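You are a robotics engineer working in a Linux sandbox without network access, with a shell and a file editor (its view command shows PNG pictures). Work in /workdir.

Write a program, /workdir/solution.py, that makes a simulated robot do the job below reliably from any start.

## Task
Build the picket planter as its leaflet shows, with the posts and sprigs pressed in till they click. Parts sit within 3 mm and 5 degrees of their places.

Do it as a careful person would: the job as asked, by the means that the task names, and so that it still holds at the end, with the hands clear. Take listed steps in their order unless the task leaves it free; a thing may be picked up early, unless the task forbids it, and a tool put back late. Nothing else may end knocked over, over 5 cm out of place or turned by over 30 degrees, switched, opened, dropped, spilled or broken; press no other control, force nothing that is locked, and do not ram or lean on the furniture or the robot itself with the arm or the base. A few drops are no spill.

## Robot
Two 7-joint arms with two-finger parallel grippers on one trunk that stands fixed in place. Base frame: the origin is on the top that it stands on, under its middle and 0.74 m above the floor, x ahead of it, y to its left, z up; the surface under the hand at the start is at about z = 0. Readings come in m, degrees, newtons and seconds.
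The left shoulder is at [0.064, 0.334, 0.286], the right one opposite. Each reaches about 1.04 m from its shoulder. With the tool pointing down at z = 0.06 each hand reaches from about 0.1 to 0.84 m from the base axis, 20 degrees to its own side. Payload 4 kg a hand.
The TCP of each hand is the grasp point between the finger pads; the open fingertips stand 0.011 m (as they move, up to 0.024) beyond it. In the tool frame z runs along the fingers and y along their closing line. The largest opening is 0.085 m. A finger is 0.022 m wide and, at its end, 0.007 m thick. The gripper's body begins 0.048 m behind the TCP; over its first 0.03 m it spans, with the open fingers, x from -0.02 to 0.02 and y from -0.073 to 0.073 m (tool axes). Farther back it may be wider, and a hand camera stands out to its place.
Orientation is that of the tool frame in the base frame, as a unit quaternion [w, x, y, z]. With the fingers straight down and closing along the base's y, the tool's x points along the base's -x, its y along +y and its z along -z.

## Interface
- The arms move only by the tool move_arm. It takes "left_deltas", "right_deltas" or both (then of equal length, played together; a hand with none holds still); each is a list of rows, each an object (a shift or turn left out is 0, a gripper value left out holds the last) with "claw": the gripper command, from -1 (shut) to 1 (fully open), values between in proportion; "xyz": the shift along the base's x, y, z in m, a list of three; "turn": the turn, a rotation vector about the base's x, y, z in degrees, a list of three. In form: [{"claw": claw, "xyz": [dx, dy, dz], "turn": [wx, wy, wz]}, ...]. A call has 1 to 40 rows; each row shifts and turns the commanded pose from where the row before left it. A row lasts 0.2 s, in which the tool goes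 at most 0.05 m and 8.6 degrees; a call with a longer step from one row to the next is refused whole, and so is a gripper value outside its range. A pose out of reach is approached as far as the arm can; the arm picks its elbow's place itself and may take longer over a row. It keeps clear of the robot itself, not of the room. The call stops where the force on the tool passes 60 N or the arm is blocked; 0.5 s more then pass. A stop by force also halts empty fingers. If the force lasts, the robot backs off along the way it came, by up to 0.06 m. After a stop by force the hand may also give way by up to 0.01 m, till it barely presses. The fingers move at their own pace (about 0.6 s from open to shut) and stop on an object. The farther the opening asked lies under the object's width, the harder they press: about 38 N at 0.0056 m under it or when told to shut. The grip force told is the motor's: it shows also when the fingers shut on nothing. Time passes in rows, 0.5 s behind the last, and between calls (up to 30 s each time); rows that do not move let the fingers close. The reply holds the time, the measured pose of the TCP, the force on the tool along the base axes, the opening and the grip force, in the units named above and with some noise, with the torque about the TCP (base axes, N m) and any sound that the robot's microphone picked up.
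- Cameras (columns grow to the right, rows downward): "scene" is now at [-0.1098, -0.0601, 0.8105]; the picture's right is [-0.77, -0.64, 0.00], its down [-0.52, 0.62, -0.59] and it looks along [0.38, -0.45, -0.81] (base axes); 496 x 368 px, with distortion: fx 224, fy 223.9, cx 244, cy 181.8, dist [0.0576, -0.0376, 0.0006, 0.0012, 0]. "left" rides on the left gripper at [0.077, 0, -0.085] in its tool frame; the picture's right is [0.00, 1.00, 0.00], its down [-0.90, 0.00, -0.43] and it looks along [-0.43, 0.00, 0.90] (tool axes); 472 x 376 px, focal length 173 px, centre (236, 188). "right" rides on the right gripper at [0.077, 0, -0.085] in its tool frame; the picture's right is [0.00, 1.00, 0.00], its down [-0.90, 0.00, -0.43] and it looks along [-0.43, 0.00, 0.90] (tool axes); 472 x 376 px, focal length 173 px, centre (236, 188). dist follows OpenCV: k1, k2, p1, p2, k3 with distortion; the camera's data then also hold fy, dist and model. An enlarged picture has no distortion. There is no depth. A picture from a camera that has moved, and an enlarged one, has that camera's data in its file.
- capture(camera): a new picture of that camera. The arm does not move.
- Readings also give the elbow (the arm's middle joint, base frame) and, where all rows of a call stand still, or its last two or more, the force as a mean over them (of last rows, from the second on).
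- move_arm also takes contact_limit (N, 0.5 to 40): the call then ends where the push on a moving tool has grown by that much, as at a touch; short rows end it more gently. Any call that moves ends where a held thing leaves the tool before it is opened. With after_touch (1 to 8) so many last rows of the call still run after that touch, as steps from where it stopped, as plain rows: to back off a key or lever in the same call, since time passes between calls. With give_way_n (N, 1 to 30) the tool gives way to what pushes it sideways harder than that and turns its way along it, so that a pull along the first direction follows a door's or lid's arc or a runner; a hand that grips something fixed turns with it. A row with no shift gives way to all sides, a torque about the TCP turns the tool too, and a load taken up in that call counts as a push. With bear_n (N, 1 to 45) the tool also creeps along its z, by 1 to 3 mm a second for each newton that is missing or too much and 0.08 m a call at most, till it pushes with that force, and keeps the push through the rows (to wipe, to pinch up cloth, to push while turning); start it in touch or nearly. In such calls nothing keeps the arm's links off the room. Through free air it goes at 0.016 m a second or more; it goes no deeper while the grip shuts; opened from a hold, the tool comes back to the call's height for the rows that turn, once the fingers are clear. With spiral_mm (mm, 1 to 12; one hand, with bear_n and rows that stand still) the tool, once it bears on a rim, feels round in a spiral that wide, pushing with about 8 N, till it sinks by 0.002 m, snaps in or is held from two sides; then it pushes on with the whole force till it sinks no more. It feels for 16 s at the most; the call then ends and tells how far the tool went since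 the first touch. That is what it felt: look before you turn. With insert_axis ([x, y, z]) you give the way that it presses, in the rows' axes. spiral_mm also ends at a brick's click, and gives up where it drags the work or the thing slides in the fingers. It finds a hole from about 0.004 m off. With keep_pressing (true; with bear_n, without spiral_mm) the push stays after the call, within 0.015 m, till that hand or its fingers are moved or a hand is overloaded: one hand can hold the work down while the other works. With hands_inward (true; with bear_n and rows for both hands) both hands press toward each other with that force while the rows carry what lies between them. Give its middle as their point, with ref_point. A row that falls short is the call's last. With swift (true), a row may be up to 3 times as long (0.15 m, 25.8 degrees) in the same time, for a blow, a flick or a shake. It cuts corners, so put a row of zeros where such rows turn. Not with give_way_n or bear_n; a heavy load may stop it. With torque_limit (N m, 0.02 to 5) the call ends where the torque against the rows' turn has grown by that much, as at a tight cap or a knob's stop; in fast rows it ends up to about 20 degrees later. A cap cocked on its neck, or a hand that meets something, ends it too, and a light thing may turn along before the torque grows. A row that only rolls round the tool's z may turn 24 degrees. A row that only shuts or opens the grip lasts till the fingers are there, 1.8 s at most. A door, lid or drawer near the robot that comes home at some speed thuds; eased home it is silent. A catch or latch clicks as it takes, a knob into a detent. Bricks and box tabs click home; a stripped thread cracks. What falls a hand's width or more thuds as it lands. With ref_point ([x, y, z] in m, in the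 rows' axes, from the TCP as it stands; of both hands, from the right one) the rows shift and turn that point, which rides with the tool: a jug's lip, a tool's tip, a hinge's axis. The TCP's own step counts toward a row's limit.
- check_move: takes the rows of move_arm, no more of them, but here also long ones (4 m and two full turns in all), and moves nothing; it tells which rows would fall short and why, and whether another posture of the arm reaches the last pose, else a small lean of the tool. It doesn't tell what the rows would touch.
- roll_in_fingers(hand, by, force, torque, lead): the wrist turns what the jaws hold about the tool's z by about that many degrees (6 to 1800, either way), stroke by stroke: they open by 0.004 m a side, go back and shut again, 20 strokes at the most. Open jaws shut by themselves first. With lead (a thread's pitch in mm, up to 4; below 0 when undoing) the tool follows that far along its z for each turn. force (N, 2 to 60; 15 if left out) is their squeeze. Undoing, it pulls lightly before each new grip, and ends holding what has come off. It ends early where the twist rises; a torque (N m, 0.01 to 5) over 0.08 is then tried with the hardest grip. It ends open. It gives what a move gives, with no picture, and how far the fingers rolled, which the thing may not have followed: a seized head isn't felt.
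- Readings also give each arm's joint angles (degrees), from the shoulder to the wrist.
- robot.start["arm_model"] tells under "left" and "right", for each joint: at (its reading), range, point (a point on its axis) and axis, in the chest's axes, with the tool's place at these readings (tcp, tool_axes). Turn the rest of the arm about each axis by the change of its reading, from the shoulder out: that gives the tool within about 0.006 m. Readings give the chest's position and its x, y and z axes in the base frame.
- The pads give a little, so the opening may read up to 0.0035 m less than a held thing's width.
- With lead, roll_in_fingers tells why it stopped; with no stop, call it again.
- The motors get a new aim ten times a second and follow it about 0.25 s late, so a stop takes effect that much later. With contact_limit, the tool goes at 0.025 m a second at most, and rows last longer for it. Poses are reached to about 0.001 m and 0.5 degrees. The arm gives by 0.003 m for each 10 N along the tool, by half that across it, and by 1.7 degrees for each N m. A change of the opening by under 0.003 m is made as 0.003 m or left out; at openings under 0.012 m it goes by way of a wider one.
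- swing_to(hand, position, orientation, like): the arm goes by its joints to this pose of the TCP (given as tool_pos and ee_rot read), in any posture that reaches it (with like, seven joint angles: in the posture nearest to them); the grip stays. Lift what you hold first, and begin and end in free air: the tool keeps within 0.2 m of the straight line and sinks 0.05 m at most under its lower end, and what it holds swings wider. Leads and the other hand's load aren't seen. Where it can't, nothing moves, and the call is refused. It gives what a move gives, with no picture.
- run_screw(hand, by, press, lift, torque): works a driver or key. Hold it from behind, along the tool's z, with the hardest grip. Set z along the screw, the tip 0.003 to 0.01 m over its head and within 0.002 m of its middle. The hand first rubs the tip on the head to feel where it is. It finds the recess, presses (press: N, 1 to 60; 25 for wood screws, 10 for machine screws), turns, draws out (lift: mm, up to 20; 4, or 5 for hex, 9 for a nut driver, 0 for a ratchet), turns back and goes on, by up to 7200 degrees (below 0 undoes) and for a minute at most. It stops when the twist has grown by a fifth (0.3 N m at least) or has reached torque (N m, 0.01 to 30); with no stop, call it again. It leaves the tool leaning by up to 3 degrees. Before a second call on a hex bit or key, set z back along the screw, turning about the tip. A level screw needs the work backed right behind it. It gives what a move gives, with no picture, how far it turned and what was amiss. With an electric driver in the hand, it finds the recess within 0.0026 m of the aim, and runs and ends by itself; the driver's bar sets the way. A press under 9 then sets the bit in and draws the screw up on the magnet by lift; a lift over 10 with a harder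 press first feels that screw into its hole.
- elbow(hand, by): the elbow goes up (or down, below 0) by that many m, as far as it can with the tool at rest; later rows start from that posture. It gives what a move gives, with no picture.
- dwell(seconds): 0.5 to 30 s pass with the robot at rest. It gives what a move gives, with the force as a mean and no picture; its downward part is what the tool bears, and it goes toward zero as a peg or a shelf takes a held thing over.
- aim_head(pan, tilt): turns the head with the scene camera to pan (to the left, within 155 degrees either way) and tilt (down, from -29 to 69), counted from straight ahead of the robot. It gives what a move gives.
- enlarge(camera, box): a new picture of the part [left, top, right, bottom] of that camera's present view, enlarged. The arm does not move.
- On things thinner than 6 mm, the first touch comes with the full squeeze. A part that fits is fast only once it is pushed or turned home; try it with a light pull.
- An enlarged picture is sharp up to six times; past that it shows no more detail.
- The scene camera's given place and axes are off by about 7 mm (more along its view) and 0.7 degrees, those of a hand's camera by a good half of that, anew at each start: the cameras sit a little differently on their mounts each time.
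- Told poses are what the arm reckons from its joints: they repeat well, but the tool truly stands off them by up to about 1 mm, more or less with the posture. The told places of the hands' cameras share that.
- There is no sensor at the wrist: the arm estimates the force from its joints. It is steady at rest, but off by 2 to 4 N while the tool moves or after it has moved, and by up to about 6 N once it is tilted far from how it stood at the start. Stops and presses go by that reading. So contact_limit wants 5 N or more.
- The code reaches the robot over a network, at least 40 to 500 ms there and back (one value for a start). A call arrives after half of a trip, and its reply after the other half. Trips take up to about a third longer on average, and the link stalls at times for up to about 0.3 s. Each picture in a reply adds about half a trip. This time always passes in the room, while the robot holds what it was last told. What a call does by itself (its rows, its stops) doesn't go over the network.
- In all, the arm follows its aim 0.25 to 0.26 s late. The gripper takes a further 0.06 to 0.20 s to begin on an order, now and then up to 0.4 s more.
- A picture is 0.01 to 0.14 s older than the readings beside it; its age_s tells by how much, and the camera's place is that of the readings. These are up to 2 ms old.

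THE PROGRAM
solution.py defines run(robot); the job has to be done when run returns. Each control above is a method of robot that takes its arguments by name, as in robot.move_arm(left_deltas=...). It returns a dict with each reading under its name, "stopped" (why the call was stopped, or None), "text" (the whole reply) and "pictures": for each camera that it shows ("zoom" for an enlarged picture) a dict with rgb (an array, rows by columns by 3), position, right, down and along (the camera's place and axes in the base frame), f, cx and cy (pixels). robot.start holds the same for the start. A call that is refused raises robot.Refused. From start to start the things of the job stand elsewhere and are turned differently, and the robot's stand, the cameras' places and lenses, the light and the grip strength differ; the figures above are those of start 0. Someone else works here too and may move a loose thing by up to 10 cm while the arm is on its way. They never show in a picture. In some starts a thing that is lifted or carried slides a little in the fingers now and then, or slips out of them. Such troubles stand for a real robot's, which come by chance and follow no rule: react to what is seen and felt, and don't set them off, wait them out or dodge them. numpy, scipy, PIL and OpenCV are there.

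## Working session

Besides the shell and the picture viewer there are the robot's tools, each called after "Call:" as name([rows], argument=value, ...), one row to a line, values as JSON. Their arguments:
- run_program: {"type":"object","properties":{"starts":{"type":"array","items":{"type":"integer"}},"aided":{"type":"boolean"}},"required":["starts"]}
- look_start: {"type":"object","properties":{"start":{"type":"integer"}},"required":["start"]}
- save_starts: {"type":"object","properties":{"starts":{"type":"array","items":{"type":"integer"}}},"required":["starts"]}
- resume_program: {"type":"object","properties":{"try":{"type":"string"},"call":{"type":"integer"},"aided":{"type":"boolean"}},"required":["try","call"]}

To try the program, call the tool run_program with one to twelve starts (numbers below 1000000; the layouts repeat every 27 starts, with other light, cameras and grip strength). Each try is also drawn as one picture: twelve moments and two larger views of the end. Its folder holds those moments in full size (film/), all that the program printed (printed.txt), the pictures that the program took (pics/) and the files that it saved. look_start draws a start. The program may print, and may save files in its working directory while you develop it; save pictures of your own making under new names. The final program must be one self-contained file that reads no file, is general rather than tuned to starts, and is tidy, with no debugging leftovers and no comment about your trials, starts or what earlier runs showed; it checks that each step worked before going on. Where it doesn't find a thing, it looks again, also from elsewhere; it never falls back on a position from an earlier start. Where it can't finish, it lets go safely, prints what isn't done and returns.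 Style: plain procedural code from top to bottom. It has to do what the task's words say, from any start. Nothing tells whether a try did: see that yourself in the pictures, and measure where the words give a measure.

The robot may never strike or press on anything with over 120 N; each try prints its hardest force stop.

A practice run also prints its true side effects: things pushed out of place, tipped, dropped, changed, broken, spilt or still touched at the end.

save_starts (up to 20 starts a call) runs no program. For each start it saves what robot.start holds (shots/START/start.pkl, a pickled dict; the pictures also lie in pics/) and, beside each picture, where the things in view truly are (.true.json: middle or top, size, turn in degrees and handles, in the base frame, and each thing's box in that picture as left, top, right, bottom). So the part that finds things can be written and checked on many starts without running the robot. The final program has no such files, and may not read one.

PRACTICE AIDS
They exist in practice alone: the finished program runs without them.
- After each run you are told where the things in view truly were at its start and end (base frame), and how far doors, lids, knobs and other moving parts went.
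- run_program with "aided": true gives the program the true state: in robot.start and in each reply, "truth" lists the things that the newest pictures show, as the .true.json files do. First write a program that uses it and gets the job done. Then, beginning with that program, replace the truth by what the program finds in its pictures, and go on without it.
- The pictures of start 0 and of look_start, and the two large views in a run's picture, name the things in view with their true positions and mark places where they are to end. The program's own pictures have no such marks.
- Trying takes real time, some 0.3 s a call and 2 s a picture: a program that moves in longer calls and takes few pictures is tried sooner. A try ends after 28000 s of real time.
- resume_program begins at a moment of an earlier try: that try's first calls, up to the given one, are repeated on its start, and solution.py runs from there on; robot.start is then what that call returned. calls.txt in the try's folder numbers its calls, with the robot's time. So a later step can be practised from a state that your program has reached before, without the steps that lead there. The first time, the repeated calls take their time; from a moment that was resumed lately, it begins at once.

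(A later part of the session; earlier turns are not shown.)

```bash
cd /workdir && ls -la . parts exp && cat build.sh && wc -l parts/*.py && cat parts/00_head.py parts/10_kin.py parts/20_clear.py parts/30_move.py
```

```text
.:
total 328
drwxr-xr-x 10 agent agent  4096 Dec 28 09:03 .
drwxr-xr-x 22 root  root   4096 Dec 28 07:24 ..
drwxr-xr-x  2 agent agent  4096 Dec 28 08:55 __pycache__
-rwxr-xr-x  1 agent agent   201 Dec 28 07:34 build.sh
drwxr-xr-x  2 agent agent  4096 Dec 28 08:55 exp
-rw-r--r--  1 agent agent  1546 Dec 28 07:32 fk0.py
-rw-r--r--  1 agent agent   677 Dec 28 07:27 lay.py
-rw-r--r--  1 agent agent 87147 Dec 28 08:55 lib.py
-rw-r--r--  1 agent agent   417 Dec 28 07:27 mont.py
-rw-r--r--  1 agent agent  1053 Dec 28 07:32 ortho0.py
drwxr-xr-x  2 agent agent  4096 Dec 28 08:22 parts
drwxr-xr-x  2 agent agent  4096 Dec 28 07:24 pics
drwxr-xr-x 32 agent agent  4096 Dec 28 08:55 runs
-rw-r--r--  1 agent agent  3845 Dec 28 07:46 shapes_p.py
-rw-r--r--  1 agent agent   657 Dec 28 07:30 sheet.py
drwxr-xr-x 29 agent agent  4096 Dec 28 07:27 shots
-rw-r--r--  1 agent agent   321 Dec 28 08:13 show.py
-rw-r--r--  1 agent agent 92017 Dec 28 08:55 solution.py
drwxr-xr-x  3 agent agent  4096 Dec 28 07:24 start0
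-rw-r--r--  1 agent agent   469 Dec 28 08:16 t_b2.py
-rw-r--r--  1 agent agent  1921 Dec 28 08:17 t_b3.py
-rw-r--r--  1 agent agent  1006 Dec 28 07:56 t_base.py
-rw-r--r--  1 agent agent  2232 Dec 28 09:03 t_bell.py
-rw-r--r--  1 agent agent  2016 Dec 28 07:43 t_cal.py
-rw-r--r--  1 agent agent   885 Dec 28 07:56 t_col.py
-rw-r--r--  1 agent agent  1421 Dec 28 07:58 t_dim.py
-rw-r--r--  1 agent agent  1147 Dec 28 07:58 t_dim2.py
-rw-r--r--  1 agent agent   659 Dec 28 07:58 t_dim3.py
-rw-r--r--  1 agent agent  1577 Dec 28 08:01 t_find.py
-rw-r--r--  1 agent agent  1124 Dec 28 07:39 t_grip.py
-rw-r--r--  1 agent agent   362 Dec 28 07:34 t_kin.py
-rw-r--r--  1 agent agent  1369 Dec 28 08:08 t_none.py
-rw-r--r--  1 agent agent  1113 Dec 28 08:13 t_peg.py
-rw-r--r--  1 agent agent  1623 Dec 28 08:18 t_peg2.py
-rw-r--r--  1 agent agent  1554 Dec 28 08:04 t_plan.py
-rw-r--r--  1 agent agent  1138 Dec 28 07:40 t_room.py
-rw-r--r--  1 agent agent  1669 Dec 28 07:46 t_shape.py
-rw-r--r--  1 agent agent  1465 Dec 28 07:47 t_sprig.py
drwxr-xr-x  2 agent agent  4096 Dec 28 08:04 v

exp:
total 68
drwxr-xr-x  2 agent agent 4096 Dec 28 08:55 .
drwxr-xr-x 10 agent agent 4096 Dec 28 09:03 ..
-rw-r--r--  1 agent agent 1283 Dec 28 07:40 base.py
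-rw-r--r--  1 agent agent 3273 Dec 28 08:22 dev.py
-rw-r--r--  1 agent agent 2814 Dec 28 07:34 e1.py
-rw-r--r--  1 agent agent  816 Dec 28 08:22 e10.py
-rw-r--r--  1 agent agent 2220 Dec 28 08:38 e11.py
-rw-r--r--  1 agent agent 1597 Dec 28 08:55 e12.py
-rw-r--r--  1 agent agent 1689 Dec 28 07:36 e2.py
-rw-r--r--  1 agent agent  991 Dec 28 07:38 e3.py
-rw-r--r--  1 agent agent 1197 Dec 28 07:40 e4.py
-rw-r--r--  1 agent agent 1379 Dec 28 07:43 e5.py
-rw-r--r--  1 agent agent 1631 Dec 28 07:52 e6.py
-rw-r--r--  1 agent agent 2086 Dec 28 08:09 e7.py
-rw-r--r--  1 agent agent 2424 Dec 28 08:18 e8.py
-rw-r--r--  1 agent agent 1096 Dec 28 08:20 e9.py
-rw-r--r--  1 agent agent  420 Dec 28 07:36 patch.py

parts:
total 132
drwxr-xr-x  2 agent agent  4096 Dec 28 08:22 .
drwxr-xr-x 10 agent agent  4096 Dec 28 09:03 ..
-rw-r--r--  1 agent agent  2006 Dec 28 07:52 00_head.py
-rw-r--r--  1 agent agent  4528 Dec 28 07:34 10_kin.py
-rw-r--r--  1 agent agent  9595 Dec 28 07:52 20_clear.py
-rw-r--r--  1 agent agent  4783 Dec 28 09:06 30_move.py
-rw-r--r--  1 agent agent  8714 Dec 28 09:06 40_cam.py
-rw-r--r--  1 agent agent  3726 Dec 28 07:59 42_colour.py
-rw-r--r--  1 agent agent 11579 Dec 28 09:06 44_fit.py
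-rw-r--r--  1 agent agent  8941 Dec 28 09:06 46_shapes.py
-rw-r--r--  1 agent agent  2905 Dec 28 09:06 50_room.py
-rw-r--r--  1 agent agent 11625 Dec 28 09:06 52_find.py
-rw-r--r--  1 agent agent  2318 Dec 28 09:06 54_survey.py
-rw-r--r--  1 agent agent 11178 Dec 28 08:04 60_plan.py
-rw-r--r--  1 agent agent  1911 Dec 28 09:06 70_hold.py
-rw-r--r--  1 agent agent  5067 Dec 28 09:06 72_take.py
-rw-r--r--  1 agent agent  4223 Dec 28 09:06 74_set.py
#!/bin/bash
# usage: build.sh [experiment file]
cd /workdir
cat parts/*.py > lib.py
if [ -n "$1" ]; then cat lib.py "$@" > solution.py; else cp lib.py solution.py; fi
python3 -m py_compile solution.py
   78 parts/00_head.py
   83 parts/10_kin.py
  204 parts/20_clear.py
  117 parts/30_move.py
  170 parts/40_cam.py
   84 parts/42_colour.py
  207 parts/44_fit.py
  152 parts/46_shapes.py
   60 parts/50_room.py
  224 parts/52_find.py
   52 parts/54_survey.py
  211 parts/60_plan.py
   42 parts/70_hold.py
  111 parts/72_take.py
   93 parts/74_set.py
 1888 total
"""Builds the picket planter: four posts, four fence panels, then seven sprigs."""
import itertools

import cv2
import numpy as np
from scipy import ndimage
from scipy.optimize import least_squares
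from scipy.spatial import ConvexHull
from scipy.spatial.distance import cdist
from scipy.spatial.transform import Rotation

HANDS = ("left", "right")
OTHER = {"left": "right", "right": "left"}
X, Y, Z = np.eye(3)
DOWN = np.diag([-1.0, 1.0, -1.0])


class Trouble(Exception):
    """A step did not work; the message says what was seen or felt."""


# ---------------------------------------------------------------- poses (4 x 4 matrices)

def unit(v):
    v = np.asarray(v, float)
    return v / np.maximum(np.linalg.norm(v, axis=-1, keepdims=True), 1e-12)


def pose(place=(0, 0, 0), rot=np.eye(3)):
    out = np.eye(4)
    out[:3, :3], out[:3, 3] = rot, place
    return out


def turn(axis, degrees):
    return Rotation.from_rotvec(np.multiply(axis, degrees), degrees=True).as_matrix()


def turned(axis, degrees):
    return pose(rot=turn(axis, degrees))


def inverse(frame):
    return pose(-frame[:3, :3].T @ frame[:3, 3], frame[:3, :3].T)


def carry(frame, points):
    return np.asarray(points, float) @ frame[:3, :3].T + frame[:3, 3]


def shifted(frame, by):
    return pose(frame[:3, 3] + by, frame[:3, :3])


def nudged(frame, step):
    """The frame, shifted (m) and turned (rad) about its own axes."""
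    return frame @ pose(step[:3], Rotation.from_rotvec(step[3:]).as_matrix())


def rotation_between(rot_from, rot_to):
    return Rotation.from_matrix(rot_to @ rot_from.T).as_rotvec(degrees=True)


def axes_along(z, x_hint):
    z = unit(z)
    if np.linalg.norm(np.cross(z, x_hint)) < 1e-3:
        x_hint = np.roll(x_hint, 1)
    y = unit(np.cross(z, x_hint))
    return np.column_stack([np.cross(y, z), y, z])


def heading(vector):
    return np.degrees(np.arctan2(vector[1], vector[0]))


def angle_between(a, b):
    return np.degrees(np.arccos(np.clip(unit(a) @ unit(b), -1, 1)))


# ---------------------------------------------------------------- arm kinematics

def read_arm(model, chest):
    """The arm's model, brought to the posture with all joints at zero."""
    arm = {"points": np.array(model["point"]) + chest, "axes": unit(model["axis"]),
           "tool": pose(np.array(model["tcp"]) + chest, Rotation.from_matrix(np.array(model["tool_axes"]).T).as_matrix()),
           "low": np.array(model["range"])[:, 0], "high": np.array(model["range"])[:, 1]}
    tool, points, axes = forward(arm, -np.array([model["at"]]))
    arm.update(tool=tool[0], points=points[0], axes=axes[0])
    return arm


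def forward(arm, joints):
    """Tool poses, joint points and joint axes for rows of joint angles."""
    angles = np.radians(joints)
    count = len(angles)
    rot, shift = np.tile(np.eye(3), (count, 1, 1)), np.zeros((count, 3))
    points, axes = np.empty((count, 7, 3)), np.empty((count, 7, 3))
    sine, versine = np.sin(angles), 1 - np.cos(angles)
    for j, (point, (x, y, z)) in enumerate(zip(arm["points"], arm["axes"])):
        points[:, j], axes[:, j] = rot @ point + shift, rot @ arm["axes"][j]
        cross = np.array([[0, -z, y], [z, 0, -x], [-y, x, 0]])
        rot = rot @ (np.eye(3) + sine[:, j, None, None] * cross + versine[:, j, None, None] * (cross @ cross))
        shift = points[:, j] - rot @ point
    tool = np.tile(np.eye(4), (count, 1, 1))
    tool[:, :3, :3], tool[:, :3, 3] = rot @ arm["tool"][:3, :3], rot @ arm["tool"][:3, 3] + shift
    return tool, points, axes


def settle(arm, joints, targets, rounds=4):
    """The nearest joint angles that give the target poses, and which rows got there."""
    joints = np.array(joints, float)
    for k in range(rounds + 1):
        tool, points, axes = forward(arm, joints)
        twist = 0.5 * np.cross(tool[:, :3, :3], targets[..., :3, :3], axisa=-2, axisb=-2).sum(-2)
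        error = np.hstack([targets[..., :3, 3] - tool[:, :3, 3], 0.3 * twist])
        if k == rounds:
            return joints, np.linalg.norm(error, axis=1) < 4e-4
        slopes = np.concatenate([np.cross(axes, tool[:, None, :3, 3] - points), 0.3 * axes], axis=2)
        weights = np.linalg.solve(slopes.transpose(0, 2, 1) @ slopes + 1e-5 * np.eye(6), error[..., None])
        joints += np.clip(np.degrees(slopes @ weights)[..., 0], -15, 15)


def spin_matrices(axis, angles):
    return Rotation.from_rotvec(np.outer(angles, axis)).as_matrix()


def postures(arm, target, swivels=24):
    """Joint angles that reach a pose: the elbow all round its circle, with both shoulder and wrist flips."""
    points = arm["points"]
    shoulder = np.array([points[0, 0], points[0, 1], points[1, 2]])
    upper, fore = points[3, 2] - points[1, 2], points[5, 2] - points[3, 2]
    span = target[:3, 3] - (arm["tool"][2, 3] - points[5, 2]) * target[:3, 2] - shoulder
    length = np.linalg.norm(span)
    if not upper - fore + 0.1 < length < upper + fore - 0.001:
        return np.empty((0, 7))
    along = (upper ** 2 - fore ** 2 + length ** 2) / (2 * length)
    frame = axes_along(span, Z)
    around = np.arange(swivels) * 2 * np.pi / swivels
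    ring = np.sqrt(upper ** 2 - along ** 2) * np.column_stack([np.cos(around), np.sin(around)])
    elbow = np.column_stack([ring, np.full(swivels, along)]) @ frame.T
    q1, q2 = np.arctan2(elbow[:, 1], elbow[:, 0]), np.arccos(np.clip(elbow[:, 2] / upper, -1, 1))
    rot = spin_matrices(Z, q1) @ spin_matrices(Y, q2)
    forearm = np.einsum("nji,nj->ni", rot, span - elbow)
    q3, q4 = np.arctan2(forearm[:, 1], forearm[:, 0]), np.arccos(np.clip(forearm[:, 2] / fore, -1, 1))
    rot = rot @ spin_matrices(Z, q3) @ spin_matrices(Y, q4)
    wrist = rot.transpose(0, 2, 1) @ target[:3, :3] @ arm["tool"][:3, :3].T
    q5, q6 = np.arctan2(wrist[:, 1, 2], wrist[:, 0, 2]), np.arccos(np.clip(wrist[:, 2, 2], -1, 1))
    q7 = np.arctan2(wrist[:, 2, 1], -wrist[:, 2, 0])
    joints = np.degrees(np.column_stack([q1, q2, q3, q4, q5, q6, q7]))
    joints = np.vstack([joints, joints * [1, 1, 1, 1, 1, -1, 1] + [0, 0, 0, 0, 180, 0, 180]])
    joints = np.vstack([joints, joints * [1, -1, 1, 1, 1, 1, 1] + [180, 0, 180, 0, 0, 0, 0]])
    joints = (joints * np.sign(arm["axes"].sum(1)) + 180) % 360 - 180
    joints = joints[joint_room(arm, joints) > 0]
    joints, reached = settle(arm, joints, target)
    return joints[reached & (joint_room(arm, joints) > 0)]


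def joint_room(arm, joints):
    """Degrees left to the nearest joint limit."""
    return np.minimum(joints - arm["low"], arm["high"] - joints).min(-1)


# ---------------------------------------------------------------- keeping clear
# A solid is (frame, half sizes, radius): a box with rounded edges. The robot is a set of balls (x, y, z, radius).

LINK_BALLS = [(1, 3, share, 0.06) for share in (0.22, 0.38, 0.54, 0.7, 0.85)] + [(3, 5, 0, 0.072)] \
    + [(3, 5, share, 0.054) for share in (0.2, 0.4, 0.6, 0.8)] + [(3, 5, 1, 0.062)]
UPPER_ARM = 5
WRIST_BALLS = np.array([[0, 0, -0.255, 0.052], [0, 0, -0.21, 0.044], [0, 0, -0.17, 0.043], [0, 0, -0.135, 0.043],
                        [0, 0, -0.1, 0.043], [0.055, 0.025, -0.153, 0.028], [0.055, -0.025, -0.153, 0.028],
                        [0.077, 0, -0.098, 0.024], [-0.04, 0, -0.103, 0.032]])
JOINT_LEVERS = np.array([0.7, 0.8, 0.45, 0.6, 0.3, 0.4, 0.1])
FULL_OPENING = 0.085


def box(frame, half, radius=0.0):
    return frame, np.array(half, float), radius


def slab(low, high):
    return box(pose(np.add(low, high) / 2), np.subtract(high, low) / 2)


def rod(start, end, radius):
    span = np.subtract(end, start)
    return box(pose(np.add(start, end) / 2, axes_along(span + 1e-9, X)), (0, 0, np.linalg.norm(span) / 2), radius)


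def placed_solids(frame, solids):
    return [(frame @ own, half, radius) for own, half, radius in solids]


def gaps(balls, solids, horizon=0.05):
    """Distance from each ball to the nearest solid, up to the horizon; below zero where they overlap."""
    flat = balls.reshape(-1, 4)
    nearest = np.full(len(flat), horizon)
    if len(solids) and len(flat):
        frames, halves, radii = (np.array(values) for values in zip(*solids))
        reach = np.linalg.norm(halves, axis=1) + radii + horizon
        i, k = np.nonzero(cdist(flat[:, :3], frames[:, :3, 3]) < reach + flat[:, 3:])
        beyond = np.abs(np.einsum("ni,nij->nj", flat[i, :3] - frames[k, :3, 3], frames[k, :3, :3])) - halves[k]
        outside = np.maximum(beyond, 0)
        inside = np.minimum(np.maximum(np.maximum(beyond[:, 0], beyond[:, 1]), beyond[:, 2]), 0)
        np.minimum.at(nearest, i, np.sqrt(np.einsum("ni,ni->n", outside, outside)) + inside - radii[k] - flat[i, 3])
    return nearest.reshape(balls.shape[:-1])


def ball_row(start, end, radius, count):
    return np.column_stack([np.linspace(start, end, count), np.full(count, radius)])


def fingertip(opening):
    """How far the fingertips stand beyond the TCP."""
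    return 0.0245 - 0.0135 * (opening / FULL_OPENING) ** 2.3


def finger_balls(opening):
    """The fingers and their linkage, in the tool frame."""
    half, tip = opening / 2, fingertip(opening)
    balls = [(x, half + 0.0035, tip - 0.0035, 0.0036) for x in (-0.0076, 0, 0.0076)]
    balls += [(x, half + 0.0065, tip - z, 0.0068) for x in (-0.0046, 0.0046) for z in (0.012, 0.02, 0.028, 0.036)]
    pivot, palm = np.array([half + 0.008, tip - 0.043]), np.array([0.013, -0.075])
    balls += [(x, *(pivot + share * (palm - pivot)), 0.008) for x in (-0.011, 0, 0.011) for share in (0, 0.2, 0.4)]
    joint, knuckle = np.array([half + 0.026, tip - 0.051]), np.array([0.056 + 0.2 * half, -0.066 - 0.5 * half])
    balls += [(x, *(joint + share * (knuckle - joint)), 0.009) for x in (-0.006, 0.006) for share in (0, 0.33, 0.67, 1)]
    balls += [(0, 0.015, -0.068, 0.023)]
    return np.vstack([balls, np.multiply(balls, [1, -1, 1, 1])])


def rough_finger_balls(opening):
    half = opening / 2
    return np.array([(0, side * y, z, r) for side in (-1, 1) for y, z, r in
                     ((half + 0.004, 0.006, 0.02), (half + 0.016, -0.025, 0.026), (0.042, -0.065, 0.032))])


def place_balls(frames, balls):
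    """Balls given in a frame, for one frame or a stack of them."""
    places = balls[:, :3] @ np.swapaxes(frames[..., :3, :3], -1, -2) + frames[..., None, :3, 3]
    return np.concatenate([places, np.broadcast_to(balls[:, 3:], places.shape[:-1] + (1,))], -1)


def arm_balls(arm, joints, tool_balls):
    tool, points, _ = forward(arm, joints)
    links = np.stack([np.column_stack([points[:, a] + share * (points[:, b] - points[:, a]), np.full(len(tool), r)])
                      for a, b, share, r in LINK_BALLS], 1)
    return np.concatenate([links, place_balls(tool, np.vstack([WRIST_BALLS, tool_balls]))], 1)


def column(arm):
    x, y, z = arm["points"][0, 0], arm["points"][0, 1], arm["points"][1, 2]
    return [rod((x, y, 0), (x, y, z - 0.07), 0.05), rod((x, y, z - 0.03), (x, y, z), 0.068)]


def arm_gaps(arm, joints, tool_balls, solids):
    """For each posture, the arm's least distance to the solids and to itself."""
    balls = arm_balls(arm, joints, tool_balls)
    upper, hand = balls[:, :UPPER_ARM - 1], balls[:, len(LINK_BALLS):]
    own = np.linalg.norm(upper[:, :, None, :3] - hand[:, None, :, :3], axis=-1) - upper[:, :, None, 3] - hand[:, None, :, 3]
    return np.min([gaps(balls, solids).min(1), gaps(balls[:, UPPER_ARM:], column(arm)).min(1), own.min((1, 2))], 0)


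def arm_solids(arm, joints, tool_balls):
    """An arm at rest, as an obstacle."""
    balls = arm_balls(arm, np.array([joints]), tool_balls)[0]
    links = [rod(balls[0, :3], balls[UPPER_ARM, :3], 0.06), rod(balls[UPPER_ARM, :3], balls[len(LINK_BALLS) - 1, :3], 0.054)]
    rest = np.vstack([balls[UPPER_ARM], balls[len(LINK_BALLS) - 1:]])
    return column(arm) + links + [box(pose(b[:3]), (0, 0, 0), b[3]) for b in rest]


def joint_line(start, end, spacing=0.025):
    count = int(np.radians(np.abs(end - start)) @ JOINT_LEVERS / spacing) + 2
    return np.linspace(start, end, count)


def find_way(arm, start, goal, tool_balls, solids, rng, wanted=0.025):
    """Postures that lead from start to goal in clear, straight joint moves; None if no way is found."""
    ends = np.array([start, goal])
    end_gaps = np.minimum(arm_gaps(arm, ends, tool_balls, solids) - 0.003, wanted)

    def passable(joints):
        away = np.radians(np.abs(joints[:, None] - ends)) @ JOINT_LEVERS
        return arm_gaps(arm, joints, tool_balls, solids) >= np.minimum(end_gaps + 0.06 * away, wanted).min(1)

    def free(a, b):
        line = joint_line(a, b)
        return passable(line[2::5]).all() and passable(line).all() if len(line) > 12 else passable(line).all()

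    def reach_out(tree, target):
        nodes = np.array([node for node, _ in tree])
        near = int(np.argmin(np.abs(nodes - target) @ JOINT_LEVERS))
        line = joint_line(nodes[near], target)[:70]
        blocked = np.flatnonzero(~passable(line))
        last = len(line) - 1 if len(blocked) == 0 else blocked[0] - 2
        if last < 1:
            return False
        tree.append((line[last], near))
        return np.allclose(line[last], target)

    def branch(tree):
        way, index = [], len(tree) - 1
        while index is not None:
            way.append(tree[index][0])
            index = tree[index][1]
        return way

    if free(start, goal):
        return [goal]
    trees = [[(start, None)], [(goal, None)]]
    for attempt in range(700):
        grown, other = trees[attempt % 2], trees[1 - attempt % 2]
        spread = 12 + 0.15 * attempt
        target = start + rng.uniform(0, 1, 7) * (goal - start) + rng.normal(0, spread, 7)
        size = len(grown)
        reach_out(grown, np.clip(target, arm["low"] + 8, arm["high"] - 8))
        if len(grown) == size:
            continue
        while True:
            size = len(other)
            if reach_out(other, grown[-1][0]):
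                return shorten(branch(trees[0])[::-1] + branch(trees[1])[1:], free, rng)[1:]
            if len(other) == size:
                break
    return None


def shorten(way, free, rng):
    for _ in range(12):
        if len(way) > 2:
            k = int(rng.integers(1, len(way) - 1))
            middle = (way[k - 1] + way[k + 1]) / 2
            if free(way[k - 1], way[k + 1]):
                del way[k]
            elif free(way[k - 1], (way[k] + middle) / 2) and free((way[k] + middle) / 2, way[k + 1]):
                way[k] = (way[k] + middle) / 2
    return way


def tool_line(start, end, spacing=0.02, degrees=5):
    """Tool poses on the straight way from start to end, without the start."""
    shift, spin = end[:3, 3] - start[:3, 3], rotation_between(start[:3, :3], end[:3, :3])
    count = max(1, int(np.ceil(np.linalg.norm(shift) / spacing)), int(np.ceil(np.linalg.norm(spin) / degrees)))
    return [pose(start[:3, 3] + shift * k / count, turn(spin, k / count) @ start[:3, :3]) for k in range(1, count + 1)]


def rate_postures(arm, poses, solids, tool_balls=np.empty((0, 4))):
    """Postures at the first pose from which the tool can go straight through the others, best first.

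    Gives the postures and their merits: 1 where there is ample room to joint limits and obstacles all the way."""
    joints = postures(arm, poses[0])
    first, merit = joints, np.ones(len(joints))
    for target in [poses[0]] + [p for a, b in zip(poses, poses[1:]) for p in tool_line(a, b, 0.045, 12)]:
        if len(joints) == 0:
            break
        before = joints
        joints, reached = settle(arm, joints, target, 3)
        bent = np.minimum((joints[:, 3] - 10) / 15, (arm["high"][3] - joints[:, 3] - 1) / 6)
        limits = np.minimum(joints - arm["low"], arm["high"] - joints)[:, [0, 1, 2, 4, 5, 6]].min(1)
        merit = np.min([merit, bent, (limits - 3) / 12, arm_gaps(arm, joints, tool_balls, solids) / 0.03], 0)
        keep = reached & (merit > 0) & (np.abs(joints - before).max(1) < 30)
        first, joints, merit = first[keep], joints[keep], merit[keep]
    elbows = forward(arm, first)[1][:, 3, 2]
    merit = merit - 0.6 * (0.71 - elbows)
    order = np.argsort(-merit)
    return first[order], merit[order]


# ---------------------------------------------------------------- moving

def command(job, control, **arguments):
    """Calls one of the robot's controls and keeps its readings."""
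    reply = getattr(job["robot"], control)(**arguments)
    job["readings"].update({key: value for key, value in reply.items() if key.startswith(HANDS)})
    job["clicked"] |= "snap" in str(reply.get("heard"))
    return reply


def tool_pose(job, hand):
    w, x, y, z = job["readings"][hand + "_ee_rot"]
    return pose(job["readings"][hand + "_tool_pos"], Rotation.from_quat([x, y, z, w]).as_matrix())


def joint_angles(job, hand):
    return np.array(job["readings"][hand + "_joint angles"], float)


def opening(job, hand):
    return job["readings"][hand + "_opening"]


def force(job, hand):
    return np.array(job["readings"][hand + "_contact_force"])


def carried_balls(job, hand):
    """The fingers and what they hold, roughly, in the tool frame."""
    balls = rough_finger_balls(opening(job, hand))
    held = job["held"][hand]
    return balls if held is None else np.vstack([balls, place_balls(held["grip"], MODELS[held["kind"]]["balls"])])


def other_arm(job, hand):
    other = OTHER[hand]
    return arm_solids(job["arms"][other], joint_angles(job, other), carried_balls(job, other))


def swing_once(job, hand, joints):
    target = forward(job["arms"][hand], joints[None])[0][0]
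    x, y, z, w = Rotation.from_matrix(target[:3, :3]).as_quat().tolist()
    reply = command(job, "swing_to", hand=hand, position=target[:3, 3].tolist(), orientation=[w, x, y, z], like=joints.tolist())
    job["aim"][hand] = tool_pose(job, hand) if reply["stopped"] else target
    if reply["stopped"]:
        raise Trouble(f"the {hand} arm was stopped on its way: {reply['stopped']}")


def swing_pieces(arm, start, end):
    """Splits a joint move so that the tool stays near the straight line in each piece."""
    places = forward(arm, np.linspace(start, end, 11))[0][:, :3, 3]
    stray = np.linalg.norm(places - np.linspace(places[0], places[-1], 11), axis=1).max()
    if stray < 0.12 and places[:, 2].min() > min(places[0, 2], places[-1, 2]) - 0.03:
        return [end]
    middle = (start + end) / 2
    return swing_pieces(arm, start, middle) + swing_pieces(arm, middle, end)


def swing(job, hand, goals):
    """Takes the arm, on a clear way, to the first of these postures that it can get to."""
    arm, solids = job["arms"][hand], obstacles(job) + other_arm(job, hand)
    for goal in goals:
        way = find_way(arm, joint_angles(job, hand), goal, carried_balls(job, hand), solids, job["rng"])
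        if way is None:
            continue
        try:
            for corner in way:
                for joints in swing_pieces(arm, joint_angles(job, hand), corner):
                    swing_once(job, hand, joints)
            return
        except job["robot"].Refused:
            continue
    raise Trouble(f"the {hand} arm found no clear way")


def ranked_postures(job, hand, poses, solids=None):
    """Postures for going through the poses, the best and nearest first."""
    if solids is None:
        solids = obstacles(job) + other_arm(job, hand)
    joints, merit = rate_postures(job["arms"][hand], poses, solids)
    order = np.argsort(np.abs(joints - joint_angles(job, hand)).sum(1) / 1500 - merit)
    return joints[order], merit[order]


def go_to(job, hand, poses, solids=None):
    """Swings to the first pose, in a posture that suits the poses after it."""
    joints, _ = ranked_postures(job, hand, poses, solids)
    swing(job, hand, joints[:5])


def glide(job, hand, target, step=0.03, **options):
    """Moves the tool straight to a pose."""
    start = job["aim"][hand]
    count = min(40, len(tool_line(start, target, step, 6)))
    row = {"xyz": ((target[:3, 3] - start[:3, 3]) / count).tolist(),
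           "turn": (rotation_between(start[:3, :3], target[:3, :3]) / count).tolist()}
    reply = command(job, "move_arm", **{hand + "_deltas": [row] * count}, **options)
    short_by = np.linalg.norm(tool_pose(job, hand)[:3, 3] - target[:3, 3]) - 0.0004 * np.linalg.norm(force(job, hand))
    job["aim"][hand] = tool_pose(job, hand) if reply["stopped"] or short_by > 0.003 else target
    return reply


def travel(job, hand, target, step=0.03, **options):
    """Glides through free air, and checks that the tool got there."""
    reply = glide(job, hand, target, step, **options)
    if reply["stopped"] or job["aim"][hand] is not target:
        raise Trouble(f"the {hand} hand did not get through: {reply['stopped'] or 'out of reach'}")


def claw_for(width):
    return float(np.clip(2 * width / FULL_OPENING - 1, -1, 1))


def set_fingers(job, hand, width):
    return command(job, "move_arm", **{hand + "_deltas": [{"claw": claw_for(width)}]})
```

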